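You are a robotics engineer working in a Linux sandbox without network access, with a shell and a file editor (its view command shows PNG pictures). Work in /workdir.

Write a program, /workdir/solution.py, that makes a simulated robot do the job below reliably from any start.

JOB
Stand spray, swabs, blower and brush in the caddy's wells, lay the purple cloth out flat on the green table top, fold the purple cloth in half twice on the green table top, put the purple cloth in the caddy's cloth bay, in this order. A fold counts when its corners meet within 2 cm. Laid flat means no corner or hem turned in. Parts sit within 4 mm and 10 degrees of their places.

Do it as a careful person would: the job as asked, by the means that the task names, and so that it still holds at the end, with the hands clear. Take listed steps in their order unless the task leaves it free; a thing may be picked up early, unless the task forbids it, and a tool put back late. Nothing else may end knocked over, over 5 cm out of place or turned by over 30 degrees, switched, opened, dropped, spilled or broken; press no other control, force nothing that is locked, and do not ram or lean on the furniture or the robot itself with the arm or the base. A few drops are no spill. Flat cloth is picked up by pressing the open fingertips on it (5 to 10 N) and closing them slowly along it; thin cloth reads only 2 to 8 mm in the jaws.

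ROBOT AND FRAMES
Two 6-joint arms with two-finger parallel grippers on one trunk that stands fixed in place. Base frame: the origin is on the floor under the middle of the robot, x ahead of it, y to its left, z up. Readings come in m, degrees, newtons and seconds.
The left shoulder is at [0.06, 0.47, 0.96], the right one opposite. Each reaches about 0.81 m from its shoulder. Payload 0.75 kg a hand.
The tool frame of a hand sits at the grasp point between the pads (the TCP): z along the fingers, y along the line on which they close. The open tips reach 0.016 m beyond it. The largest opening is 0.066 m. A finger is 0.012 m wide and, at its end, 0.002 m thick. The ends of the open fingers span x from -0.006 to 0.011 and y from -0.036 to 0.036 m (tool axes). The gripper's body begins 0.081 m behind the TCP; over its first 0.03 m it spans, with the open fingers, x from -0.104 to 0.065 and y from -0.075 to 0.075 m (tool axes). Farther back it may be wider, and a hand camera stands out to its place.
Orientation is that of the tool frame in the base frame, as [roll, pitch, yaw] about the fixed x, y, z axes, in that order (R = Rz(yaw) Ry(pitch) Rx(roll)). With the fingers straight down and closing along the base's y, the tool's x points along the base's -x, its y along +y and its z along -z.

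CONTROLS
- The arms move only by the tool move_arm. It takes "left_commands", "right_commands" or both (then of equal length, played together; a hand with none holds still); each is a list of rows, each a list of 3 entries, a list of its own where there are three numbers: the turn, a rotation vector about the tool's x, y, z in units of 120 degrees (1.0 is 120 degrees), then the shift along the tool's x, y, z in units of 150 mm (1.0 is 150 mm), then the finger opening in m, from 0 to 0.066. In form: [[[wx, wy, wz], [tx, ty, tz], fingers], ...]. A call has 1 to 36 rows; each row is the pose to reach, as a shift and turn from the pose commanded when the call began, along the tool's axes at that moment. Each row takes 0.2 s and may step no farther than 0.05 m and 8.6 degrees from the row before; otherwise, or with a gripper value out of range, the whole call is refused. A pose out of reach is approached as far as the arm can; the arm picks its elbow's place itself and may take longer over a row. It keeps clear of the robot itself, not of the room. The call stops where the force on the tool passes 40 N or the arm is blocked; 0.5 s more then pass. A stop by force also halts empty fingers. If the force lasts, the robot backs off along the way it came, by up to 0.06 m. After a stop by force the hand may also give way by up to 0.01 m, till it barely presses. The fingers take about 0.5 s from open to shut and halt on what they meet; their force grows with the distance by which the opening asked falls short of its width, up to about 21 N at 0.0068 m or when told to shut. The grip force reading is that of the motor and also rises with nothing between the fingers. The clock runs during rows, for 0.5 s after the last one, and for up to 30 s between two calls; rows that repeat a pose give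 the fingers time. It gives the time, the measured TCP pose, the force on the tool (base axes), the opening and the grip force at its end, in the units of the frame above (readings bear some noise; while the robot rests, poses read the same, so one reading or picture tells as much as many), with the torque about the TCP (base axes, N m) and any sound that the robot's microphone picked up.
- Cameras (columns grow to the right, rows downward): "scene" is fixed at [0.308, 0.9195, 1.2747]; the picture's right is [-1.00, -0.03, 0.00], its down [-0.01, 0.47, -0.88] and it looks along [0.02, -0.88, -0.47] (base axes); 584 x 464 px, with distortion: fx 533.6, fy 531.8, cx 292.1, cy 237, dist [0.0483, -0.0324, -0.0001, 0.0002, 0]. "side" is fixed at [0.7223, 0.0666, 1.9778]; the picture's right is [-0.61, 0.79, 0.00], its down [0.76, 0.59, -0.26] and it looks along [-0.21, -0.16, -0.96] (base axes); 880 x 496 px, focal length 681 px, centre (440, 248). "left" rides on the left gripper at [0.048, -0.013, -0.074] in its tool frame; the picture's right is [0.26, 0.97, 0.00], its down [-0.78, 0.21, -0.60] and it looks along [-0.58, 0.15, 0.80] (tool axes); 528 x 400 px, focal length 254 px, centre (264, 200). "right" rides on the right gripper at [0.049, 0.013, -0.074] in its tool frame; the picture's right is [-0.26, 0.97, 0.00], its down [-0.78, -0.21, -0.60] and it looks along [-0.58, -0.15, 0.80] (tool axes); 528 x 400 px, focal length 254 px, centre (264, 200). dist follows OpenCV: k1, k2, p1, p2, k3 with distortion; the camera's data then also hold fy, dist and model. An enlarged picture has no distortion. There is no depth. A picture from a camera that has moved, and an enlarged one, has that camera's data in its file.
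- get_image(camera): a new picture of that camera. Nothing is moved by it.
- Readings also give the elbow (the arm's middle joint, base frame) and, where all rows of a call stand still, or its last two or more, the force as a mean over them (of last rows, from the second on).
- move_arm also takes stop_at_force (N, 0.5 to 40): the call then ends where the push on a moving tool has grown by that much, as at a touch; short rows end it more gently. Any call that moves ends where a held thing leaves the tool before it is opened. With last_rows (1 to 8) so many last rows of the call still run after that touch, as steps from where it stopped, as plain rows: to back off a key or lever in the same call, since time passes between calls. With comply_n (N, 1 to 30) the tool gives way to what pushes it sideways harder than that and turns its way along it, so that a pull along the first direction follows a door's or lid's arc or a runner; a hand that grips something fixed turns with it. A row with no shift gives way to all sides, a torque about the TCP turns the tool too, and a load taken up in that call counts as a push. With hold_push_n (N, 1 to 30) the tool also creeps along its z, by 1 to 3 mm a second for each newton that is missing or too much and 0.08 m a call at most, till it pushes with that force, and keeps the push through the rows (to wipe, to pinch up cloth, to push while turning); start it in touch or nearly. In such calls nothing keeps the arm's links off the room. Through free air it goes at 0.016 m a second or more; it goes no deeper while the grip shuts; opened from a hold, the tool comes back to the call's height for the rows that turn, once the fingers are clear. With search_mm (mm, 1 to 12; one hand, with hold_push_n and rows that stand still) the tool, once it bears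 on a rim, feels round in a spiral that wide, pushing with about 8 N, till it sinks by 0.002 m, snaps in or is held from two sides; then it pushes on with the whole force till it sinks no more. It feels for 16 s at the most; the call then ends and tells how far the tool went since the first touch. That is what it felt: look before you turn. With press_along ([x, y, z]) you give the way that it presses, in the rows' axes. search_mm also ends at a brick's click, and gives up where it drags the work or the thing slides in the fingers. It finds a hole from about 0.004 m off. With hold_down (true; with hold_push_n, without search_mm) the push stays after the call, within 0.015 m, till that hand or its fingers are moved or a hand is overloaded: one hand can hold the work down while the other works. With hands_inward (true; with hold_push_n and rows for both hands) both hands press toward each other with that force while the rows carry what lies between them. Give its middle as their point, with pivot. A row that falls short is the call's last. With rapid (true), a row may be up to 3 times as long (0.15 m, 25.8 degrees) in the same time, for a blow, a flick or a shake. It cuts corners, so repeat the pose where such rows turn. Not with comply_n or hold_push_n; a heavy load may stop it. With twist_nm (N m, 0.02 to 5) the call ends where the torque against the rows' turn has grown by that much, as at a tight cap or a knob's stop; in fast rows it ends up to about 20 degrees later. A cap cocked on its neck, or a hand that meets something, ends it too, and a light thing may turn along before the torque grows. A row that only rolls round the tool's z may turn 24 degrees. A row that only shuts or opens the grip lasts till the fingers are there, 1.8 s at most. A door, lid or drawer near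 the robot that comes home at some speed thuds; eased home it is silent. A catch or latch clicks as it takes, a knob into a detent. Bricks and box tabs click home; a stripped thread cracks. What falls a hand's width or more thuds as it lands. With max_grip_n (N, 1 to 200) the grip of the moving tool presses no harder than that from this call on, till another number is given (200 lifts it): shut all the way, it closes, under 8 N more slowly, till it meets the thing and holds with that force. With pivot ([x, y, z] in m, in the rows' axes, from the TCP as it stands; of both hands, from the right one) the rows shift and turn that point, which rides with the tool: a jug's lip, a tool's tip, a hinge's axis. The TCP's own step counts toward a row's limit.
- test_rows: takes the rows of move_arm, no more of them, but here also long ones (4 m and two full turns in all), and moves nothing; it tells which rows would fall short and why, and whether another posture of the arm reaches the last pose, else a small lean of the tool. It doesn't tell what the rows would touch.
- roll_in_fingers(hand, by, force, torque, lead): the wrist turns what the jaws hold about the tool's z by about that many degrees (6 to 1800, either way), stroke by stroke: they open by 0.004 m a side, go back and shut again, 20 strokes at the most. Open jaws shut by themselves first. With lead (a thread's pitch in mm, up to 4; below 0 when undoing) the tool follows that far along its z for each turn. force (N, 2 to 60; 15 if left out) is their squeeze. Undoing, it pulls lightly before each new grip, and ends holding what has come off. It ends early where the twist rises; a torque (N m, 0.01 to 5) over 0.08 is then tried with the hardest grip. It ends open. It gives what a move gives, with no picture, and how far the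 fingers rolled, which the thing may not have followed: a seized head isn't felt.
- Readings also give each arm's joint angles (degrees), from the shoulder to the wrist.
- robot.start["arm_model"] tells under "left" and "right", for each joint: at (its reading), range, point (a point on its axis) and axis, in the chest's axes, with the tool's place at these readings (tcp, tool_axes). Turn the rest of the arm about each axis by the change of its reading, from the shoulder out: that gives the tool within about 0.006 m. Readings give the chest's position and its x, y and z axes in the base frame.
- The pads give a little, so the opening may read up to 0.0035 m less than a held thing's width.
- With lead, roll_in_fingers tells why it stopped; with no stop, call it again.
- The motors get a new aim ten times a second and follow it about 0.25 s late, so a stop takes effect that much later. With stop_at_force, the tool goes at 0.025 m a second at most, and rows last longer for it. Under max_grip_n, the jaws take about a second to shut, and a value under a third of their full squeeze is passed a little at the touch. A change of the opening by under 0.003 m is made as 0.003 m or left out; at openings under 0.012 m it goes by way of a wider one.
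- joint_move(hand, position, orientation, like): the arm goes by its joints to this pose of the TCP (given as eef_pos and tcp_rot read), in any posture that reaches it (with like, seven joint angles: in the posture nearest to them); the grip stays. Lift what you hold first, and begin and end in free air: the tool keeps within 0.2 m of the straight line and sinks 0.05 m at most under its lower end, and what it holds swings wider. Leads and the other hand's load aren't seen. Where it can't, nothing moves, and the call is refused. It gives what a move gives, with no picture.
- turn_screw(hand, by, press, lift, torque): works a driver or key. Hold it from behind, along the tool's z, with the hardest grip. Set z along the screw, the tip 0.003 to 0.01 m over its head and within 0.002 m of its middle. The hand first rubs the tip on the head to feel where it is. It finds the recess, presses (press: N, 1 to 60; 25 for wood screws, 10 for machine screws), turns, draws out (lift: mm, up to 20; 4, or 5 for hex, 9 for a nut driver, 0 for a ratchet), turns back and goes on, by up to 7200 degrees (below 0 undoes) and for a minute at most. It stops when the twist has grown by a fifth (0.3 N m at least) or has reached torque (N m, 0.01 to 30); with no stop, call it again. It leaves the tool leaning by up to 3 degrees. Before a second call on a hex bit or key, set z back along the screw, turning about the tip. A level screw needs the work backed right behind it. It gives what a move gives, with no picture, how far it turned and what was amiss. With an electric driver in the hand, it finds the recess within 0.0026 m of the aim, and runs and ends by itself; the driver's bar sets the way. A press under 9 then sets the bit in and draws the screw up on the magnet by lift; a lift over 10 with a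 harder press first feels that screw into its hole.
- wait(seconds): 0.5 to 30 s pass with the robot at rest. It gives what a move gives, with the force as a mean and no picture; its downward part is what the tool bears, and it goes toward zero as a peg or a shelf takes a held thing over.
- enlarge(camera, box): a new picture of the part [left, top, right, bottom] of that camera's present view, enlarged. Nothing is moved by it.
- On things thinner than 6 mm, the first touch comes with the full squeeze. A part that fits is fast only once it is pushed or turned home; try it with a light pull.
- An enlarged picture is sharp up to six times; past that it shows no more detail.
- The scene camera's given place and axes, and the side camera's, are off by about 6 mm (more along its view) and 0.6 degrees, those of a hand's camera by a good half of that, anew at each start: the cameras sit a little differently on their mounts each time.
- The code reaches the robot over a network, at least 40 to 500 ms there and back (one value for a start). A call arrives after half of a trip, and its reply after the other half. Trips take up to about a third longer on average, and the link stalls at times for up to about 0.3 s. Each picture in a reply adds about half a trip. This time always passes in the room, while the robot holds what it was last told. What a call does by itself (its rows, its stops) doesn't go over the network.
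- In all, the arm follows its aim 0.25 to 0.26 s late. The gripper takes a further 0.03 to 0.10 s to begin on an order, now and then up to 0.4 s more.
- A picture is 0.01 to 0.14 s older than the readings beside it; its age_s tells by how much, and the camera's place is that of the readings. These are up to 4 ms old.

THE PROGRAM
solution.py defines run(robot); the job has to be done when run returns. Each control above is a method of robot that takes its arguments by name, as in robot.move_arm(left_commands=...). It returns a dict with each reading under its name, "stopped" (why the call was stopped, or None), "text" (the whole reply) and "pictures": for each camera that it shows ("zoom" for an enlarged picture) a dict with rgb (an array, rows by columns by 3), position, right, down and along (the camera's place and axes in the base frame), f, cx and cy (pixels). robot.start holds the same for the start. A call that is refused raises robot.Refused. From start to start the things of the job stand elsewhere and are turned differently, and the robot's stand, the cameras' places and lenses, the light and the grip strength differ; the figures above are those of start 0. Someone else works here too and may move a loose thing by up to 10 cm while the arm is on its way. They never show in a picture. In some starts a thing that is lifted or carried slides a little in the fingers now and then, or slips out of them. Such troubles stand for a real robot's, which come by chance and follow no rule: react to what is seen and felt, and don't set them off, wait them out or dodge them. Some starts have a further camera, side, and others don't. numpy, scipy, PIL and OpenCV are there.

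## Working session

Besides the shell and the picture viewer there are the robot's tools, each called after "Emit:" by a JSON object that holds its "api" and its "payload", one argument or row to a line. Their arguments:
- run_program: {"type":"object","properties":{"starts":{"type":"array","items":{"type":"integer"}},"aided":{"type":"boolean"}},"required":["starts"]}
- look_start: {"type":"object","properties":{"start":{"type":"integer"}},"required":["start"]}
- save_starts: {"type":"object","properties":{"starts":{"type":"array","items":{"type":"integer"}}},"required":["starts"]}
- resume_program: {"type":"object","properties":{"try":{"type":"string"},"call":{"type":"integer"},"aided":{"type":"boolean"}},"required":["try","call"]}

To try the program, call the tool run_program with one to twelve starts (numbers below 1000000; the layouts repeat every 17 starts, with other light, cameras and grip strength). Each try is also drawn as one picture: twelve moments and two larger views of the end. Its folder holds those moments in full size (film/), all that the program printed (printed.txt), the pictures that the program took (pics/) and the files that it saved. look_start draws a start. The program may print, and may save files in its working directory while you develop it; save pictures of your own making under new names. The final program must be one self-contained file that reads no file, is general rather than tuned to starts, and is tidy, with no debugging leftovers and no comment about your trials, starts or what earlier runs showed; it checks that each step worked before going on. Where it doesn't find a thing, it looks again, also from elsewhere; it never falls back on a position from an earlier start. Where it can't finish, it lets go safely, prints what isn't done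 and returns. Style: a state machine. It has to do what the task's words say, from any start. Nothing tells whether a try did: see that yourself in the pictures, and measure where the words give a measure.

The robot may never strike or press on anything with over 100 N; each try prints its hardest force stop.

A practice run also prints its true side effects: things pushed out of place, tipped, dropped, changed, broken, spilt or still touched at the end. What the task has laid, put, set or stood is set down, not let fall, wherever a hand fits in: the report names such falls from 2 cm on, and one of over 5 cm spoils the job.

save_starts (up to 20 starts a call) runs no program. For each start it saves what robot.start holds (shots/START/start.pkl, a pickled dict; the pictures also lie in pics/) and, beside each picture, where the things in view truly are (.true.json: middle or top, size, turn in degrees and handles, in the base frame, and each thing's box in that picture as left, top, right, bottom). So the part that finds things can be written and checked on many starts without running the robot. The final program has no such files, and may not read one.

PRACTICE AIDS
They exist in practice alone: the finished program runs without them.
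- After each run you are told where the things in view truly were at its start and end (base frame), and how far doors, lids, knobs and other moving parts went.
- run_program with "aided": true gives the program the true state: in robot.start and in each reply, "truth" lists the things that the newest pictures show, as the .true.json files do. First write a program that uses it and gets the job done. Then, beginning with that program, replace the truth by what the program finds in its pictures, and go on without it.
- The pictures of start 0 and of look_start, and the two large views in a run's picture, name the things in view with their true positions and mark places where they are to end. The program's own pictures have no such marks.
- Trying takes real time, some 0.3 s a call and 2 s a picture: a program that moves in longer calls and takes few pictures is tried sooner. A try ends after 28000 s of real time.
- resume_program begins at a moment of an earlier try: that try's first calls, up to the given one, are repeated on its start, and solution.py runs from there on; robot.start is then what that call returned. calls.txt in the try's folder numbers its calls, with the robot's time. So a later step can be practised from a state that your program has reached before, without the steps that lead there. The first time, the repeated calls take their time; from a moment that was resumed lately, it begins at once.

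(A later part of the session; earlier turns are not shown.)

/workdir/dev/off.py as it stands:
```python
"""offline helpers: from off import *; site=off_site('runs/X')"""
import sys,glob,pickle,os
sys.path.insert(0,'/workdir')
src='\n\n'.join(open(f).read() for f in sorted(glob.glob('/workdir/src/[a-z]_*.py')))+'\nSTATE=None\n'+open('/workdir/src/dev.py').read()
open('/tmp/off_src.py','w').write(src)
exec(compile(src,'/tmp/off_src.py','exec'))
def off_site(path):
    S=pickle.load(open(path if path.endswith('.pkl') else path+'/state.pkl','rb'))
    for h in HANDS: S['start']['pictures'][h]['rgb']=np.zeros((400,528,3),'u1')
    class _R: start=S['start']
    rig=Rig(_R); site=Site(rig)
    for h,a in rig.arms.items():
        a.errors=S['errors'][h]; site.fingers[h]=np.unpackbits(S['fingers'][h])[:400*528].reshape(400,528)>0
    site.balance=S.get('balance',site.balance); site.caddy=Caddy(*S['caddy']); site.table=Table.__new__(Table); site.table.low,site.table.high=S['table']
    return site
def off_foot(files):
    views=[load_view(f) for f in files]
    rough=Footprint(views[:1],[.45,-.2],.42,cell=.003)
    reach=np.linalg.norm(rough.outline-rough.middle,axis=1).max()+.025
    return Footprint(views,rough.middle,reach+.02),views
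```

```bash
cd /workdir && cat src/e_clothsight.py
```

```text
# ------------------------------------------------------------------ seeing the cloth

CLOTH_Z = TABLE_Z + 0.002
CLOTH_SIDE = 0.31


def purpleness(view):
    """Near 1 on the cloth, 0 off it, passing through one half at its edge."""
    r, g, b, _ = shares(view.rgb * (view.balance / view.balance.mean()), 0.6)
    near = ndimage.binary_dilation(ndimage.binary_opening((b - g > 0.05) & (r - g > 0.015)), iterations=4)
    return np.clip(0.5 + ((r + b) / 2 - g - 0.01) / 0.08, 0, 1) * near


class Corner:
    """A point of the cloth's outline that sticks out."""

    def __init__(self, tip, inward, angle, quality):
        self.tip, self.inward, self.angle, self.quality = tip, inward, angle, quality

    @property
    def hems(self):
        return [direction(heading(self.inward) + side) for side in (-45, 45)]


class Footprint:
    """Where the cloth lies: the part of a level plane that no view shows bare."""

    def __init__(self, views, middle, half, cell=0.001, z=CLOTH_Z):
        self.views, self.cell, self.origin, self.z = views, cell, np.asarray(middle)[:2] - half, z
        steps = np.arange(int(2 * half / cell)) * cell
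        grid = np.stack(np.broadcast_arrays(self.origin[0] + steps[None], self.origin[1] + steps[:, None], z), -1)
        self.layers = np.array([view.sample(purpleness(view), grid) for view in views])
        self.seen = np.array([view.sample(~view.hidden, grid) > 0.99 for view in views])
        self.pictures = [view.sample(view.rgb, grid) for view in views]
        self.known = self.seen.any(0)
        level = np.where(self.seen, self.layers, 1).min(0) * self.known
        labels, count = ndimage.label(ndimage.binary_closing(level > 0.5, iterations=2))
        sizes = np.bincount(labels.ravel())[1:]
        self.mask = ndimage.binary_fill_holes(labels == 1 + sizes.argmax()) if count else labels > 0
        self.area = self.mask.sum() * cell ** 2
        self.found = self.area > 3e-4
        if self.found:
            contour = max(cv2.findContours(np.uint8(self.mask), cv2.RETR_EXTERNAL, cv2.CHAIN_APPROX_NONE)[0], key=len)
            self.outline = self.evenly(self.origin + contour[:, 0] * cell)
            self.middle = self.origin + np.array(ndimage.center_of_mass(self.mask))[::-1] * cell

    def registered_views(self):
        """The views, each shifted by the few millimetres that make it agree with the others on a flat outline."""
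        widths, seen = self.margins
        shared = seen.all(0)
        if shared.mean() < 0.5:
            return self.views
        views = []
        for view, own in zip(self.views, widths[:, shared] - widths[:, shared].mean(0)):
            shift = least_squares(lambda d: self.normals[shared] @ d - own, [0, 0], loss="cauchy", f_scale=0.001).x
            views.append(view.placed(view.pose.shifted(at(-np.clip(shift, -0.005, 0.005), 0))))
        return views

    @staticmethod
    def evenly(points):
        """The closed line again, counter-clockwise, with a point every millimetre."""
        points = ndimage.gaussian_filter1d(points, 1.0, axis=0, mode="wrap")
        if cv2.contourArea(np.float32(points), True) < 0:
            points = points[::-1]
        points = np.r_[points, points[:1]]
        length = np.r_[0, np.cumsum(np.linalg.norm(np.diff(points, axis=0), axis=1))]
        marks = np.arange(0, length[-1], 0.001)
        return np.c_[np.interp(marks, length, points[:, 0]), np.interp(marks, length, points[:, 1])]

    def read(self, image, points):
        cells = (np.asarray(points, float) - self.origin) / self.cell
        return ndimage.map_coordinates(np.asarray(image, np.float32), [cells[..., 1], cells[..., 0]], order=1)

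    @property
    def whole(self):
        """Whether the outline runs everywhere against something that was seen."""
        return self.read(ndimage.binary_erosion(self.known, iterations=3), self.outline).mean() > 0.995

    def normals(self):
        along = np.roll(self.outline, -5, 0) - np.roll(self.outline, 5, 0)
        return np.c_[along[:, 1], -along[:, 0]] / np.maximum(np.linalg.norm(along, axis=1, keepdims=True), 1e-9)

    def margins(self):
        """For each view and each point of the outline: how far out the cloth shows, and whether that was seen."""
        strips = self.outline[:, None] + np.arange(-0.003, 0.015, 0.001)[:, None] * self.normals[:, None]
        return (np.array([self.read(layer, strips).sum(1) * 0.001 for layer in self.layers]),
                np.array([self.read(seen, strips).min(1) > 0.5 for seen in self.seen]))

    def blur(self):
        """For each point of the outline, how far the views disagree on it. They agree only at the table's level."""
        widths, seen = self.margins
        spread = np.where(seen, widths, 0).max(0) - np.where(seen, widths, 1).min(0)
        return ndimage.median_filter(np.maximum(spread, 0), 9, mode="wrap")

    def inside(self, point, depth):
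        """The place nearest to a point that lies so deep within the outline, or as deep as any."""
        depths = ndimage.distance_transform_edt(self.mask) * self.cell
        places = self.origin + np.argwhere(depths >= min(depth, 0.8 * depths.max()))[:, ::-1] * self.cell
        return places[np.linalg.norm(places - point, axis=1).argmin()]

    def index(self, point):
        return int(np.linalg.norm(self.outline - point, axis=1).argmin())

    def stretch_between(self, a, b):
        """The indices of the outline from a to b, counter-clockwise."""
        first, count = self.index(a), len(self.outline)
        return (first + np.arange((self.index(b) - first) % count + 1)) % count

    def extreme(self, way):
        """The point that sticks out farthest in a direction, as a corner."""
        tip = self.outline[(self.outline @ way).argmax()]
        match = min(self.corners, key=lambda corner: norm(corner.tip - tip), default=None)
        if match and norm(match.tip - tip) < 0.02:
            return match
        i = self.index(tip)
        return Corner(tip, unit(self.outline.take([i - 30, i + 30], 0, mode="wrap").mean(0) - tip), 140, 0.0)

    def corners(self, leg=22):
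        """The points that stick out, the likeliest true corner first."""
        line, count = self.outline, len(self.outline)
        before, after = line - np.roll(line, 12, 0), np.roll(line, -12, 0) - line
        bend = np.arctan2(before[:, 0] * after[:, 1] - before[:, 1] * after[:, 0], (before * after).sum(1))
        peaks = np.nonzero((bend > 0.7) & (bend == ndimage.maximum_filter1d(bend, 21, mode="wrap")))[0]
        corners = []
        for i in peaks:
            sides, crooked = [], 0.0
            for sign in (-1, 1):
                points = line[(i + sign * np.arange(4, leg + 1)) % count]
                way = np.linalg.svd(points - points.mean(0))[2][0]
                way *= np.sign(way @ (points[-1] - points[0]))
                crooked = max(crooked, np.std((points - points.mean(0)) @ [way[1], -way[0]]))
                sides.append((points.mean(0), way))
            (p, a), (q, b) = sides
            angle = np.degrees(np.arccos(np.clip(a @ b, -1, 1)))
            if not 30 < angle < 140:
                continue
            tip, inward = p + a * np.linalg.solve(np.c_[a, -b], q - p)[0], unit(a + b)
            blunt = np.linalg.norm(line - tip, axis=1).min()
            corner = Corner(tip, inward, angle, 0.0)
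            corner.blunt, corner.crooked = blunt, crooked
            corner.raised, corner.uneven = self.raised(tip, a, b), self.uneven(tip, a, b)
            corner.quality = float(np.exp(-0.5 * (((angle - 90) / 12) ** 2 + (max(blunt - 0.002, 0) / 0.002) ** 2
                                                  + (crooked / 0.0012) ** 2 + (corner.raised / 0.004) ** 2
                                                  + (corner.uneven / 0.08) ** 2)))
            corners.append(corner)
        return sorted(corners, key=lambda c: -c.quality)

    def raised(self, tip, a, b):
        """How much the views disagree about a corner's two edges: they agree only at the table's level."""
        worst = 0.0
        for along, other in ((a, b), (b, a)):
            out = -unit(other - along * (other @ along))
            strip = tip + np.arange(0.002, 0.02, 0.002)[:, None, None] * along + np.arange(-0.003, 0.015, 0.001)[:, None] * out
            widths = [self.read(layer, strip).sum(1).mean() * 0.001
                      for layer, seen in zip(self.layers, self.seen) if self.read(seen, strip).min() > 0.5]
            if widths:
                worst = max(worst, np.ptp(widths))
        return worst

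    def uneven(self, tip, a, b):
        """How much the shade varies within a corner; a single flat layer is evenly lit."""
        u, v = np.meshgrid(*[np.arange(0.004, 0.024, 0.001)] * 2)
        patch = tip + u[..., None] * a + v[..., None] * b
        shades = [self.read(cv2.GaussianBlur(picture[..., 1], (0, 0), 1.0), patch)
                  for picture, seen in zip(self.pictures, self.seen) if self.read(seen, patch).min() > 0.5]
        return float(np.median([s.std() / (s.mean() + 5) for s in shades])) if shades else 0.1


class Sheet:
    """The four-sided shape of cloth that lies open or folded. Its corners run counter-clockwise."""

    def __init__(self, cloth):
        angle = cv2.minAreaRect(np.float32(cloth.outline))[2]
        lines = [self.hem(cloth, angle + 90 * k) for k in range(4)]
        self.corners = np.array([np.linalg.solve([a[0], b[0]], [a[1], b[1]]) for a, b in zip(lines[-1:] + lines, lines)])
        self.sides = np.linalg.norm(np.roll(self.corners, -1, 0) - self.corners, axis=1)
        self.fill = cloth.area / cv2.contourArea(np.float32(self.corners))
        self.outline, self.normals = cloth.outline, cloth.normals
        # how much is missing at each corner, and how far it stands up
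        self.lacks = np.array([((cloth.outline - tip) @ unit(self.middle - tip)).min() for tip in self.corners])
        self.raised = np.array([np.sort(cloth.blur.take(cloth.index(tip) + np.arange(-25, 26), mode="wrap"))[-18]
                                for tip in self.corners])

    @staticmethod
    def hem(cloth, facing):
        """The straight side that faces about this way: its outward normal, and its offset along that."""
        points = cloth.outline[cloth.normals @ direction(facing) > 0.8]
        if len(points) < 20:
            return direction(facing), (cloth.outline @ direction(facing)).max()
        normals = direction(facing + np.arange(-12, 12.1, 0.5)).T
        offsets = normals @ points.T
        marks = offsets.max(1)[:, None] - np.arange(0, 0.03, 0.001)
        beyond = offsets[:, None] - marks[..., None]
        support = np.exp(-0.5 * (beyond / 0.002) ** 2).sum(2) - (beyond > 0.005).sum(2)
        i, j = np.unravel_index(support.argmax(), support.shape)
        return normals[i], marks[i, j] + np.mean(beyond[i, j][abs(beyond[i, j]) < 0.004])

    @property
    def middle(self):
        return self.corners.mean(0)

    @property
    def open(self):
        """Whether it is spread to about its full size, though corners may be turned in."""
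        return self.sides.min() > 0.9 * CLOTH_SIDE and self.fill > 0.92 and self.lacks.max() < 0.055

    @property
    def flat(self):
        return self.sides.min() > 0.95 * CLOTH_SIDE and self.fill > 0.97 and self.lacks.max() < 0.0085

    def folded(self, times):
        """Whether it has the size of the cloth folded in half so often; layers that don't meet make it larger."""
        sizes = np.sort([self.sides[::2].mean(), self.sides[1::2].mean()])
        excess = sizes - CLOTH_SIDE * np.array([0.5, 1 / times])
        return self.fill > 0.9 and excess.min() > -0.025 and excess.max() < 0.025

    def side_facing(self, way):
        """The number of the side that faces most this way. Side k runs from corner k to the next."""
        return int(np.argmax([unit(self.on_side(k) - self.middle) @ way for k in range(4)]))

    def on_side(self, k, share=0.5):
        return self.corners[k % 4] + share * (self.corners[(k + 1) % 4] - self.corners[k % 4])

    def moved_onto(self, cloth, by, edge):
        """The same shape after a slide of about `by`, fitted to as much of it as lies beyond the table's edge."""
        def placed(x, points):
            return self.middle + by + x[:2] + (points - self.middle) @ spin(x[2] * 200)[:2, :2].T

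        keep = np.nonzero(self.outline[:, 0] + by[0] > edge + 0.03)[0][::4]
        depth = (ndimage.distance_transform_edt(cloth.mask) - ndimage.distance_transform_edt(~cloth.mask)) * cloth.cell
        x = np.zeros(3)
        for scale in (0.01, 0.002):
            x = least_squares(lambda x: cloth.read(depth, placed(x, self.outline[keep])), x, loss="cauchy",
                              f_scale=scale, diff_step=None, jac="3-point", x_scale=0.01).x
        other = copy.copy(self)
        other.corners, other.outline = placed(x, self.corners), placed(x, self.outline)
        other.misfit = np.percentile(abs(cloth.read(depth, other.outline[keep])), 85)
        return other
```

```bash
cd /workdir && cat src/h_fold.py && cat src/z_job.py && cat dev/scans.py
```

```text
# ------------------------------------------------------------------ folding the cloth

class Folder:
    """Folds the cloth: lifts it by its middle line, so that the halves hang alike, and draws it onto the table."""

    BITE = 0.04         # how far within an edge the inner fingertip starts
    INSET = 0.016       # how far from its ends an edge is taken
    AROUND = 0.05       # the opening with which an edge is taken
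    HIGH = 0.17         # how high the hands hold a hanging half
    DESCENT = ((0.18, 0.16), (0.15, 0.125), (0.1, 0.08), (0.04, 0.035), (0.0, 0.014))   # way left, and height

    def __init__(self, spreader):
        self.spreader, self.hands, self.site, self.arms = spreader, spreader.hands, spreader.site, spreader.arms

    # ---- where to take hold

    def grips(self, places, gap, turning=0, tilt=0):
        """For each hand a pose on the table, with the jaws across the line between the places; or None."""
        line, choices = heading(places[1] - places[0]), []
        for hand, place in zip(HANDS, places):
            wrists = {yaw: wrap(yaw - self.arms[hand].bearing(place)) for yaw in (line, line + 180)}
            options = [((wrist / 300) ** 2 + (lean / 60) ** 2, turn(at(np.radians(tilt) * direction(line), 0)) @ hand_axes(yaw, lean))
                       for yaw, wrist in wrists.items() if max(abs(wrist), abs(wrist + turning)) < 145
                       for lean in self.hands.LEANS]
            choices.append([(cost, tip_pose(at(place, TABLE_Z), R)) for cost, R in options
                            if self.hands.can_press(hand, [place], R, gap)])
            if not choices[-1]:
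                return None
        return self.best_pair(choices)

    def best_pair(self, choices):
        """Of each hand's choices of (cost, pose), the cheapest two that keep the hands apart; or None."""
        pairs = sorted(itertools.product(*choices), key=lambda pair: pair[0][0] + pair[1][0])
        return next(((a, b) for (_, a), (_, b) in pairs
                     if self.hands.apart(a, b) and self.hands.apart(a, b.shifted(0.04 * UP))), None)

    @staticmethod
    def across(sheet, side, insets):
        """Two places on the line from the middle of a side to the middle of the opposite one."""
        a, b = sheet.on_side(side), sheet.on_side(side + 2)
        return np.array([a + insets[0] * unit(b - a), b + insets[1] * unit(a - b)])

    def first_grips(self, sheet, shift=0):
        for side in sheet.side_facing(direction(100)), sheet.side_facing(direction(190)):
            places = self.across(sheet, side, (0.016, 0.016)) + shift
            poses = self.grips(places, self.hands.GAP, wrap(-heading(places[1] - places[0])))
            if poses:
                return poses
        return None

    def around(self, hand, point, inward, layers):
        """Poses with one fingertip on the table beyond a point of an edge, and the other on the layers."""
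        place = point + (self.BITE - self.AROUND / 2) * inward
        tilt = turn((0.001 + 0.00075 * layers) / self.AROUND * np.cross(at(inward, 0), UP))
        for yaw, lean in itertools.product(heading(inward) + np.array([90, -90]), self.hands.LEANS):
            R, wrist = tilt @ hand_axes(yaw, lean), wrap(yaw - self.arms[hand].bearing(place))
            if abs(wrist) < 145 and self.hands.can_press(hand, [place], R, self.AROUND):
                best = 0.6 if hand == "right" else -0.3
                yield (wrist / 300) ** 2 + (R[:2, 2] @ direction(heading(inward) + 90) - best) ** 2 * 4, tip_pose(at(place, TABLE_Z), R)

    def edge_grips(self, sheet, shift=0):
        """For each hand a pose around the near edge of the folded cloth, by its corners; or None."""
        side = sheet.side_facing(direction(180))
        a, b = self.across_edge(sheet, side) + shift
        layers = 2 if sheet.sides.max() > 0.75 * CLOTH_SIDE else 4
        return self.best_pair([list(self.around(hand, point, direction(heading(b - a) + 90), layers))
                               for hand, point in zip(HANDS, (a, b))])

    def across_edge(self, sheet, side):
        share = self.INSET / sheet.sides[side]
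        return np.array([sheet.on_side(side, share), sheet.on_side(side, 1 - share)])

    def slide_for(self, sheet, grips):
        """The slide that brings the grips within reach; it takes the cloth over the table's edge only if it must."""
        spreader = self.spreader
        for overhang, gap in itertools.product((-0.01, 0.01, 0.025, 0.045), (0.026, 0.016, 0.04)):
            x = max(spreader.edge - overhang, Site.STAND_X + 0.03) - sheet.outline[:, 0].min()
            beside = sheet.outline[:, 0] + x > self.site.caddy.pose.p[0] - Caddy.HALF[0] - 0.015
            by = np.array([x, spreader.wall - gap - sheet.outline[beside, 1].max()])
            if all(grips(sheet, by + slack) for slack in ((0, 0), (0.004, -0.004), (0, 0.003))):
                return by
        raise Trouble("the hands cannot both get to the cloth")

    def within_reach(self, sheet, grips):
        """The poses in which to take hold, after sliding the cloth nearer if need be."""
        for _ in range(3):
            poses = grips(sheet)
            if poses:
                return sheet, poses
            by = self.slide_for(sheet, grips)
            ahead = min(0.4 * ((sheet.outline - sheet.middle) @ unit(by)).max(), 0.06)
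            self.hands.drag(sheet.middle + ahead * unit(by), by)
            sheet = sheet.moved_onto(self.hands.scan(flat=True), by, self.spreader.edge)
            DEV.show("   nearer", by, "misfit %.4f" % sheet.misfit)  # DEV
            if sheet.misfit > 0.008:
                break
        raise Trouble("the cloth could not be slid within reach")

    # ---- drawing it down

    def carry(self, marks, most=45):
        """Takes what both hands hold through marks of (the left hand's place, the heading of their line, height)."""
        a, b = (self.arms[hand].pose.tip[:2] for hand in HANDS)
        axes, span = [steeper(self.arms[hand].pose.R, most) for hand in HANDS], norm(b - a) + 0.004
        marks = [(a, heading(b - a), 0.08), (a, heading(b - a), marks[0][2])] + marks
        way = [self.hands.both_aloft([at(place + aside * direction(line), TABLE_Z + height) for aside in (0, span)],
                                     [spin(line - heading(b - a)) @ R for R in axes]) for place, line, height in marks]
        DEV.way(self, way)  # DEV
        self.hands.together(way[:2])
        DEV.snap("up", "scene"); DEV.show("   widths", [a.width for a in self.arms.values()])  # DEV
        self.hands.together(way[2:3], rest=8)
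        DEV.snap("over", "scene")  # DEV
        self.hands.together(way[3:4], step=0.02); DEV.snap("touch", "scene")  # DEV
        self.hands.together(way[4:], step=0.02)
        DEV.snap("down", "scene")  # DEV
        self.hands.release(*HANDS)

    def over_edge(self, y):
        """Marks that let the folded cloth hang before the table and start to draw it over the near edge."""
        edge, brink = self.spreader.edge, self.spreader.brink
        if brink < edge:
            way = ((brink, self.HIGH), (brink, 0.07), (edge + 0.02, 0.05), (edge + 0.07, 0.045))
        else:
            way = ((brink, self.HIGH), (brink, 0.15), (brink + 0.03, 0.11), (brink + 0.075, 0.07))
        return [(np.array([x, y]), -90, height) for x, height in way]

    # ---- the steps

    def fold_once(self, sheet):
        """Leaves a strip that runs away from the robot, its closed edge toward the caddy."""
        hands = self.hands
        hands.pinch_ridge(self.within_reach(sheet, self.first_grips)[1], hands.GAP, within=0.001)
        a, b = (self.arms[hand].pose.tip[:2] for hand in HANDS)
        goal = np.array([max(self.spreader.edge, Site.STAND_X + 0.07) + 0.03, self.spreader.lane])
        start, line = goal - (0, self.DESCENT[0][0]), heading(b - a)
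        self.carry([(a + share * (start - a), line * (1 - share), self.HIGH) for share in (0.25, 0.5, 0.75, 1)]
                   + [(goal - (0, left), 0, height) for left, height in self.DESCENT], most=10)
        hands.middle = goal + (0.14, -0.06)

    def far_corner(self, guess, along):
        """The strip's open corner, as the right hand sees it from over the strip."""
        cloth = Footprint([self.site.look("right")], guess - 0.01 * along, 0.07)
        DEV.foot("corner", cloth, self.site); DEV.save("view", cloth.views[0].rgb)  # DEV
        if not cloth.found:
            return guess
        (a, p), (b, q) = (Sheet.hem(cloth, heading(along) - aside) for aside in (0, 90))
        return np.linalg.solve([a, b], [p, q])

    def fold_again(self, sheet):
        """Lifts the strip's near end, draws the far end within reach and lays the one on the other."""
        hands = self.hands
        sheet, poses = self.within_reach(sheet, self.edge_grips)
        side = sheet.side_facing(direction(180))
        start, along = sheet.on_side(side + 1, 0), unit(sheet.on_side(side + 2) - sheet.on_side(side))
        half = sheet.sides[(side + 1) % 4] / 2
        hands.pinch_ridge(poses, self.AROUND)
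        aside = [pose.tip[:2] - start - (self.BITE - self.AROUND / 2) * along for pose in poses]
        axes, radius = [arm.pose.R for arm in self.arms.values()], half - self.BITE

        def over(corner, ahead, height):
            return hands.both_aloft([at(corner + offset + ahead * along, TABLE_Z + height) for offset in aside], axes)

        way = [over(start, 0.015, 0.05), over(start, -0.01, 0.11), over(start, -0.03, radius), over(start, 0.02, radius)]
        DEV.way(self, way)  # DEV
        hands.together(way)
        goal = self.far_corner(start + (half + 0.02) * along, along)
        DEV.snap("up", "scene"); DEV.show("   corner", goal, goal - start, [a.width for a in self.arms.values()])  # DEV
        arc = [over(goal, radius * share - half, radius * rise) for share, rise in ((0.4, 0.8), (0.7, 0.52), (0.9, 0.25))]
        end = over(goal, -self.BITE, 0.012)
        DEV.way(self, arc + [end])  # DEV
        hands.together(arc[:2])
        for arm in self.arms.values():
            arm.aim = arm.read
        hands.together([arc[2], end])
        DEV.snap("down", "scene"); DEV.show("   placed", *[((a.pose.tip - p.tip) * 1e3).round(1) for a, p in zip(self.arms.values(), end)])  # DEV
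        self.site.rig.set_fingers(dict.fromkeys(HANDS, 0.02), rows=2)
        DEV.snap("open", "scene")  # DEV
        self.site.rig.follow({hand: poses for hand, *poses in zip(HANDS, over(goal, -0.01, 0.03), over(goal, -0.01, 0.09))}, 0.02)
        hands.middle = goal - half / 2 * along + np.mean(aside, 0)
        for offset in aside[::-1]:
            hands.smooth(goal + offset - 0.056 * along, along)
            DEV.snap("smoothed", "scene")  # DEV

    def stow(self, sheet):
        """Takes the folded cloth by its closed edge, sets its open edge down in the bay and lays it back from there."""
        hands = self.hands
        hands.pinch_ridge(self.within_reach(sheet, self.edge_grips)[1], self.AROUND)
        caddy, aside = self.site.caddy, Caddy.BAY[1] + hands.span() / 2
        way = [(caddy.pose.point([x, aside, 0])[:2], np.degrees(caddy.place[2]) - 90, height)
               for x, height in ((0.055, 0.2), (0.057, 0.11), (0.03, 0.09), (-0.005, 0.065), (-0.03, 0.04), (-0.043, 0.022))]
        self.carry(way)
        hands.middle = caddy.pose.point([*Caddy.BAY, 0])[:2]
# ------------------------------------------------------------------ the job

class Job:
    """The state machine. Each state is a method that returns the next state, or None at the end."""

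    def __init__(self, robot):
        self.site = Site(Rig(robot))
        self.stocker = Stocker(self.site)
        self.hands = ClothHands(self.site)
        self.spreader = Spreader(self.hands)
        self.folder = Folder(self.spreader)
        self.name = self.near = None    # the thing that is being put away, and where it was last
        self.cloth = self.sheet = None  # the cloth as it was last seen
        self.folds = 0                  # how many folds were begun since it lay flat
        self.stowed = False
        self.visits = collections.Counter()

    def count(self, what, limit):
        """Gives up when the same thing has been tried too often."""
        self.visits[what] += 1
        if self.visits[what] > limit:
            raise GiveUp(f"too many tries to {what}")

    def run(self, state):
        while state:
            DEV.state(self, state)  # DEV
            try:
                state = state()
            except Trouble as trouble:
                print("trouble:", trouble)
                state = self.recover

    def survey(self):
        self.site.survey()
        self.stocker.take_stock()
        return self.next_thing

    def next_thing(self):
        self.name = next((name for name in SHAPES if name not in self.stocker.seated), None)
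        if self.name is None:
            return self.check_bay if self.stowed else self.inspect
        self.near = None
        return self.pick if self.name in self.site.things else self.seek

    def seek(self):
        self.count(f"find the {self.name}", 8)
        self.stocker.seek(self.name, self.near)
        return self.pick

    def pick(self):
        self.count(f"pick up the {self.name}", 9)
        thing = self.site.things[self.name]
        self.near = thing.along(0.04)
        hand, grasp = self.stocker.plan_pick(thing)
        DEV.show("   grasp", hand, "yaw %.0f lean %.0f" % (lean_and_yaw(grasp.R)[1], np.degrees(norm(lean_and_yaw(grasp.R)[0]))))  # DEV
        return self.seat if self.stocker.pick(hand, self.name, grasp) else self.seek

    def seat(self):
        stocker = self.stocker
        for _ in range(2):
            goal = stocker.fit_to_seat(stocker.hand, stocker.held)
            if goal is None:
                break
            stocker.carry(goal)
            if stocker.seat():
                stocker.let_go()
                return self.check_seat
        return self.set_aside

    def check_seat(self):
        stocker, well = self.stocker, self.site.caddy.well(self.name)
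        if stocker.is_seated(self.name, self.site.look("left")) or stocker.is_seated(self.name, stocker.glance(well)):
            stocker.seated.append(self.name)
            return self.next_thing
        self.near = well
        return self.seek

    def set_aside(self):
        """Puts the held thing down where it can be taken with a better grasp."""
        stocker = self.stocker
        near = self.site.arms[stocker.hand].pose.p
        goal = (stocker.fit_to_stand(stocker.hand, stocker.held, near)
                or stocker.fit_to_lay(stocker.hand, stocker.held, near))
        if goal is None:
            raise GiveUp(f"there is no place to put the {self.name} down")
        self.near = goal.p
        stocker.set_down(goal)
        return self.seek

    def recover(self):
        """After a stop or a loss: goes on from what the hand now holds."""
        self.count("recover", 25)
        stocker = self.stocker
        if self.site.table is None:
            return self.survey
        if self.name is None:
            self.spreader.put_down()
            return self.inspect
        if stocker.hand and self.site.arms[stocker.hand].width > 0.003:
            stocker.feel_and_see()
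            stocker.lift(0.06)
            return self.seat
        if stocker.hand:
            self.near = self.site.arms[stocker.hand].pose.p
            stocker.hand = stocker.held = None
        for hand, arm in self.site.arms.items():
            if arm.pose.tip[2] < Site.SAFE_Z - 0.02:
                self.site.rig.go(hand, arm.drawn_in(stocker.backed_off(self.site.rig.aimed(hand), 0.12)), step=0.025)
        thing = self.site.things.get(self.name)
        if thing and norm((thing.foot - self.site.caddy.well(self.name))[:2]) < 0.01:
            return self.check_seat
        return self.seek

    def inspect(self):
        """Looks at the cloth, and goes on from the shape that it has."""
        self.count("get the cloth into shape", 45)
        self.cloth = self.hands.scan(flat=self.folds > 0)
        self.sheet = Sheet(self.cloth)
        DEV.sheet(self.site, self.sheet)  # DEV
        while self.folds and not self.sheet.folded(self.folds):
            self.folds -= 1
        if self.folds:
            return self.fold if self.folds == 1 else self.stow
        if self.spreader.rough_corners(self.sheet):
            return self.smooth
        return self.fold if self.sheet.flat else self.spread

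    def spread(self):
        self.spreader.open_out(self.cloth)
        return self.inspect

    def smooth(self):
        self.spreader.smooth(self.cloth, self.sheet)
        return self.inspect

    def fold(self):
        self.folds += 1
        (self.folder.fold_once if self.folds == 1 else self.folder.fold_again)(self.sheet)
        return self.inspect

    def stow(self):
        self.folder.stow(self.sheet)
        return self.check_bay

    def check_bay(self):
        self.cloth = self.hands.scan(flat=True, hand="left", z=CLOTH_Z + Caddy.FLOOR_Z)
        self.sheet = Sheet(self.cloth)
        DEV.sheet(self.site, self.sheet)  # DEV
        local = self.site.caddy.pose.local(np.c_[self.cloth.outline, np.zeros(len(self.cloth.outline))])[:, :2] - Caddy.BAY
        DEV.show("   in bay", local.min(0), local.max(0))  # DEV
        self.stowed = True
        return self.finish

    def finish(self):
        for hand in HANDS:
            self.site.park(hand)
        return None
"""all cloth scans of some runs: scans(globs) yields (name, site, footprint, true corners in my frame)"""
import sys; sys.path.insert(0,'/workdir/dev')
from off import *
def scans(pattern,lo=0,hi=9,only=None):
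    for r in sorted(glob.glob(pattern)):
        if not os.path.exists(r+'/state.pkl'): continue
        site=off_site(r); files=sorted(glob.glob(r+'/v*_scan.pkl')); groups=[]
        for n in SHAPES: site.things[n]=Thing(n,site.caddy.well(n,Caddy.FLOOR_Z))
        for i in range(0,len(files)-2,3):
            if only is not None and i//3 not in only: continue
            cache='/tmp/sc/%s_%d.pkl'%(os.path.basename(r),i//3); os.makedirs('/tmp/sc',exist_ok=True)
            fp,views=off_foot(files[i:i+3])
            if not fp.found or not lo<=fp.area/.0961<=hi: continue
            DEV.truth=views[-1].d['truth']; t=DEV.truth.get('purple cloth')
            yield '%s:%d'%(os.path.basename(r).replace('start',''),i//3),site,fp,None if not t else DEV.mine(site,t['own_corners'])
def draw(name,fp,true,marks=(),size=300,half=.2,poly=None):
    im=np.clip(np.where(fp.seen[0][...,None],fp.pictures[0],fp.pictures[-1])*1.3,0,255).astype('u1')
    k=size/(2*half); g=np.linspace(half,-half,size); P=np.stack(np.broadcast_arrays(fp.middle[0]+g[:,None],fp.middle[1]+g[None]),-1)
    im=np.ascontiguousarray(np.stack([fp.read(im[...,c],P) for c in range(3)],-1).astype('u1'))
    px=lambda p:(int((half-(p[1]-fp.middle[1]))*k),int((half-(p[0]-fp.middle[0]))*k))
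    for p,b in list(zip(fp.outline,fp.blur))[::3]: cv2.circle(im,px(p),1,(255,255,255) if b<.003 else (255,128,0) if b<.006 else (255,0,0),-1)
    if poly is not None: cv2.polylines(im,[np.array([px(p) for p in poly])],True,(90,90,90),1)
    for i,p in enumerate([] if true is None else true): cv2.circle(im,px(p),4,(255,255,0),1); cv2.putText(im,str(i),(px(p)[0]+5,px(p)[1]+14),0,.5,(0,0,0),2)
    for c in fp.corners:
        if c.quality>.1: cv2.putText(im,'%d'%(c.quality*100),(px(c.tip)[0]-10,px(c.tip)[1]-5),0,.38,(255,0,0),1)
    for a,b in marks: cv2.arrowedLine(im,px(a),px(b),(0,255,255),2,tipLength=.07)
    cv2.putText(im,'%s %.2f'%(name,fp.area/.0961),(2,12),0,.42,(0,0,0),1); return im
def sheet_of(ims,cols,path='/workdir/dev/m.png'):
    ims=ims+[0*ims[0]]*(-len(ims)%cols); cv2.imwrite(path,np.vstack([np.hstack(ims[i:i+cols]) for i in range(0,len(ims),cols)])[...,::-1])
if __name__=='__main__':
    sheet_of([draw(n,fp,t) for n,s,fp,t in scans(sys.argv[1],only=eval(sys.argv[2]))],6)
```

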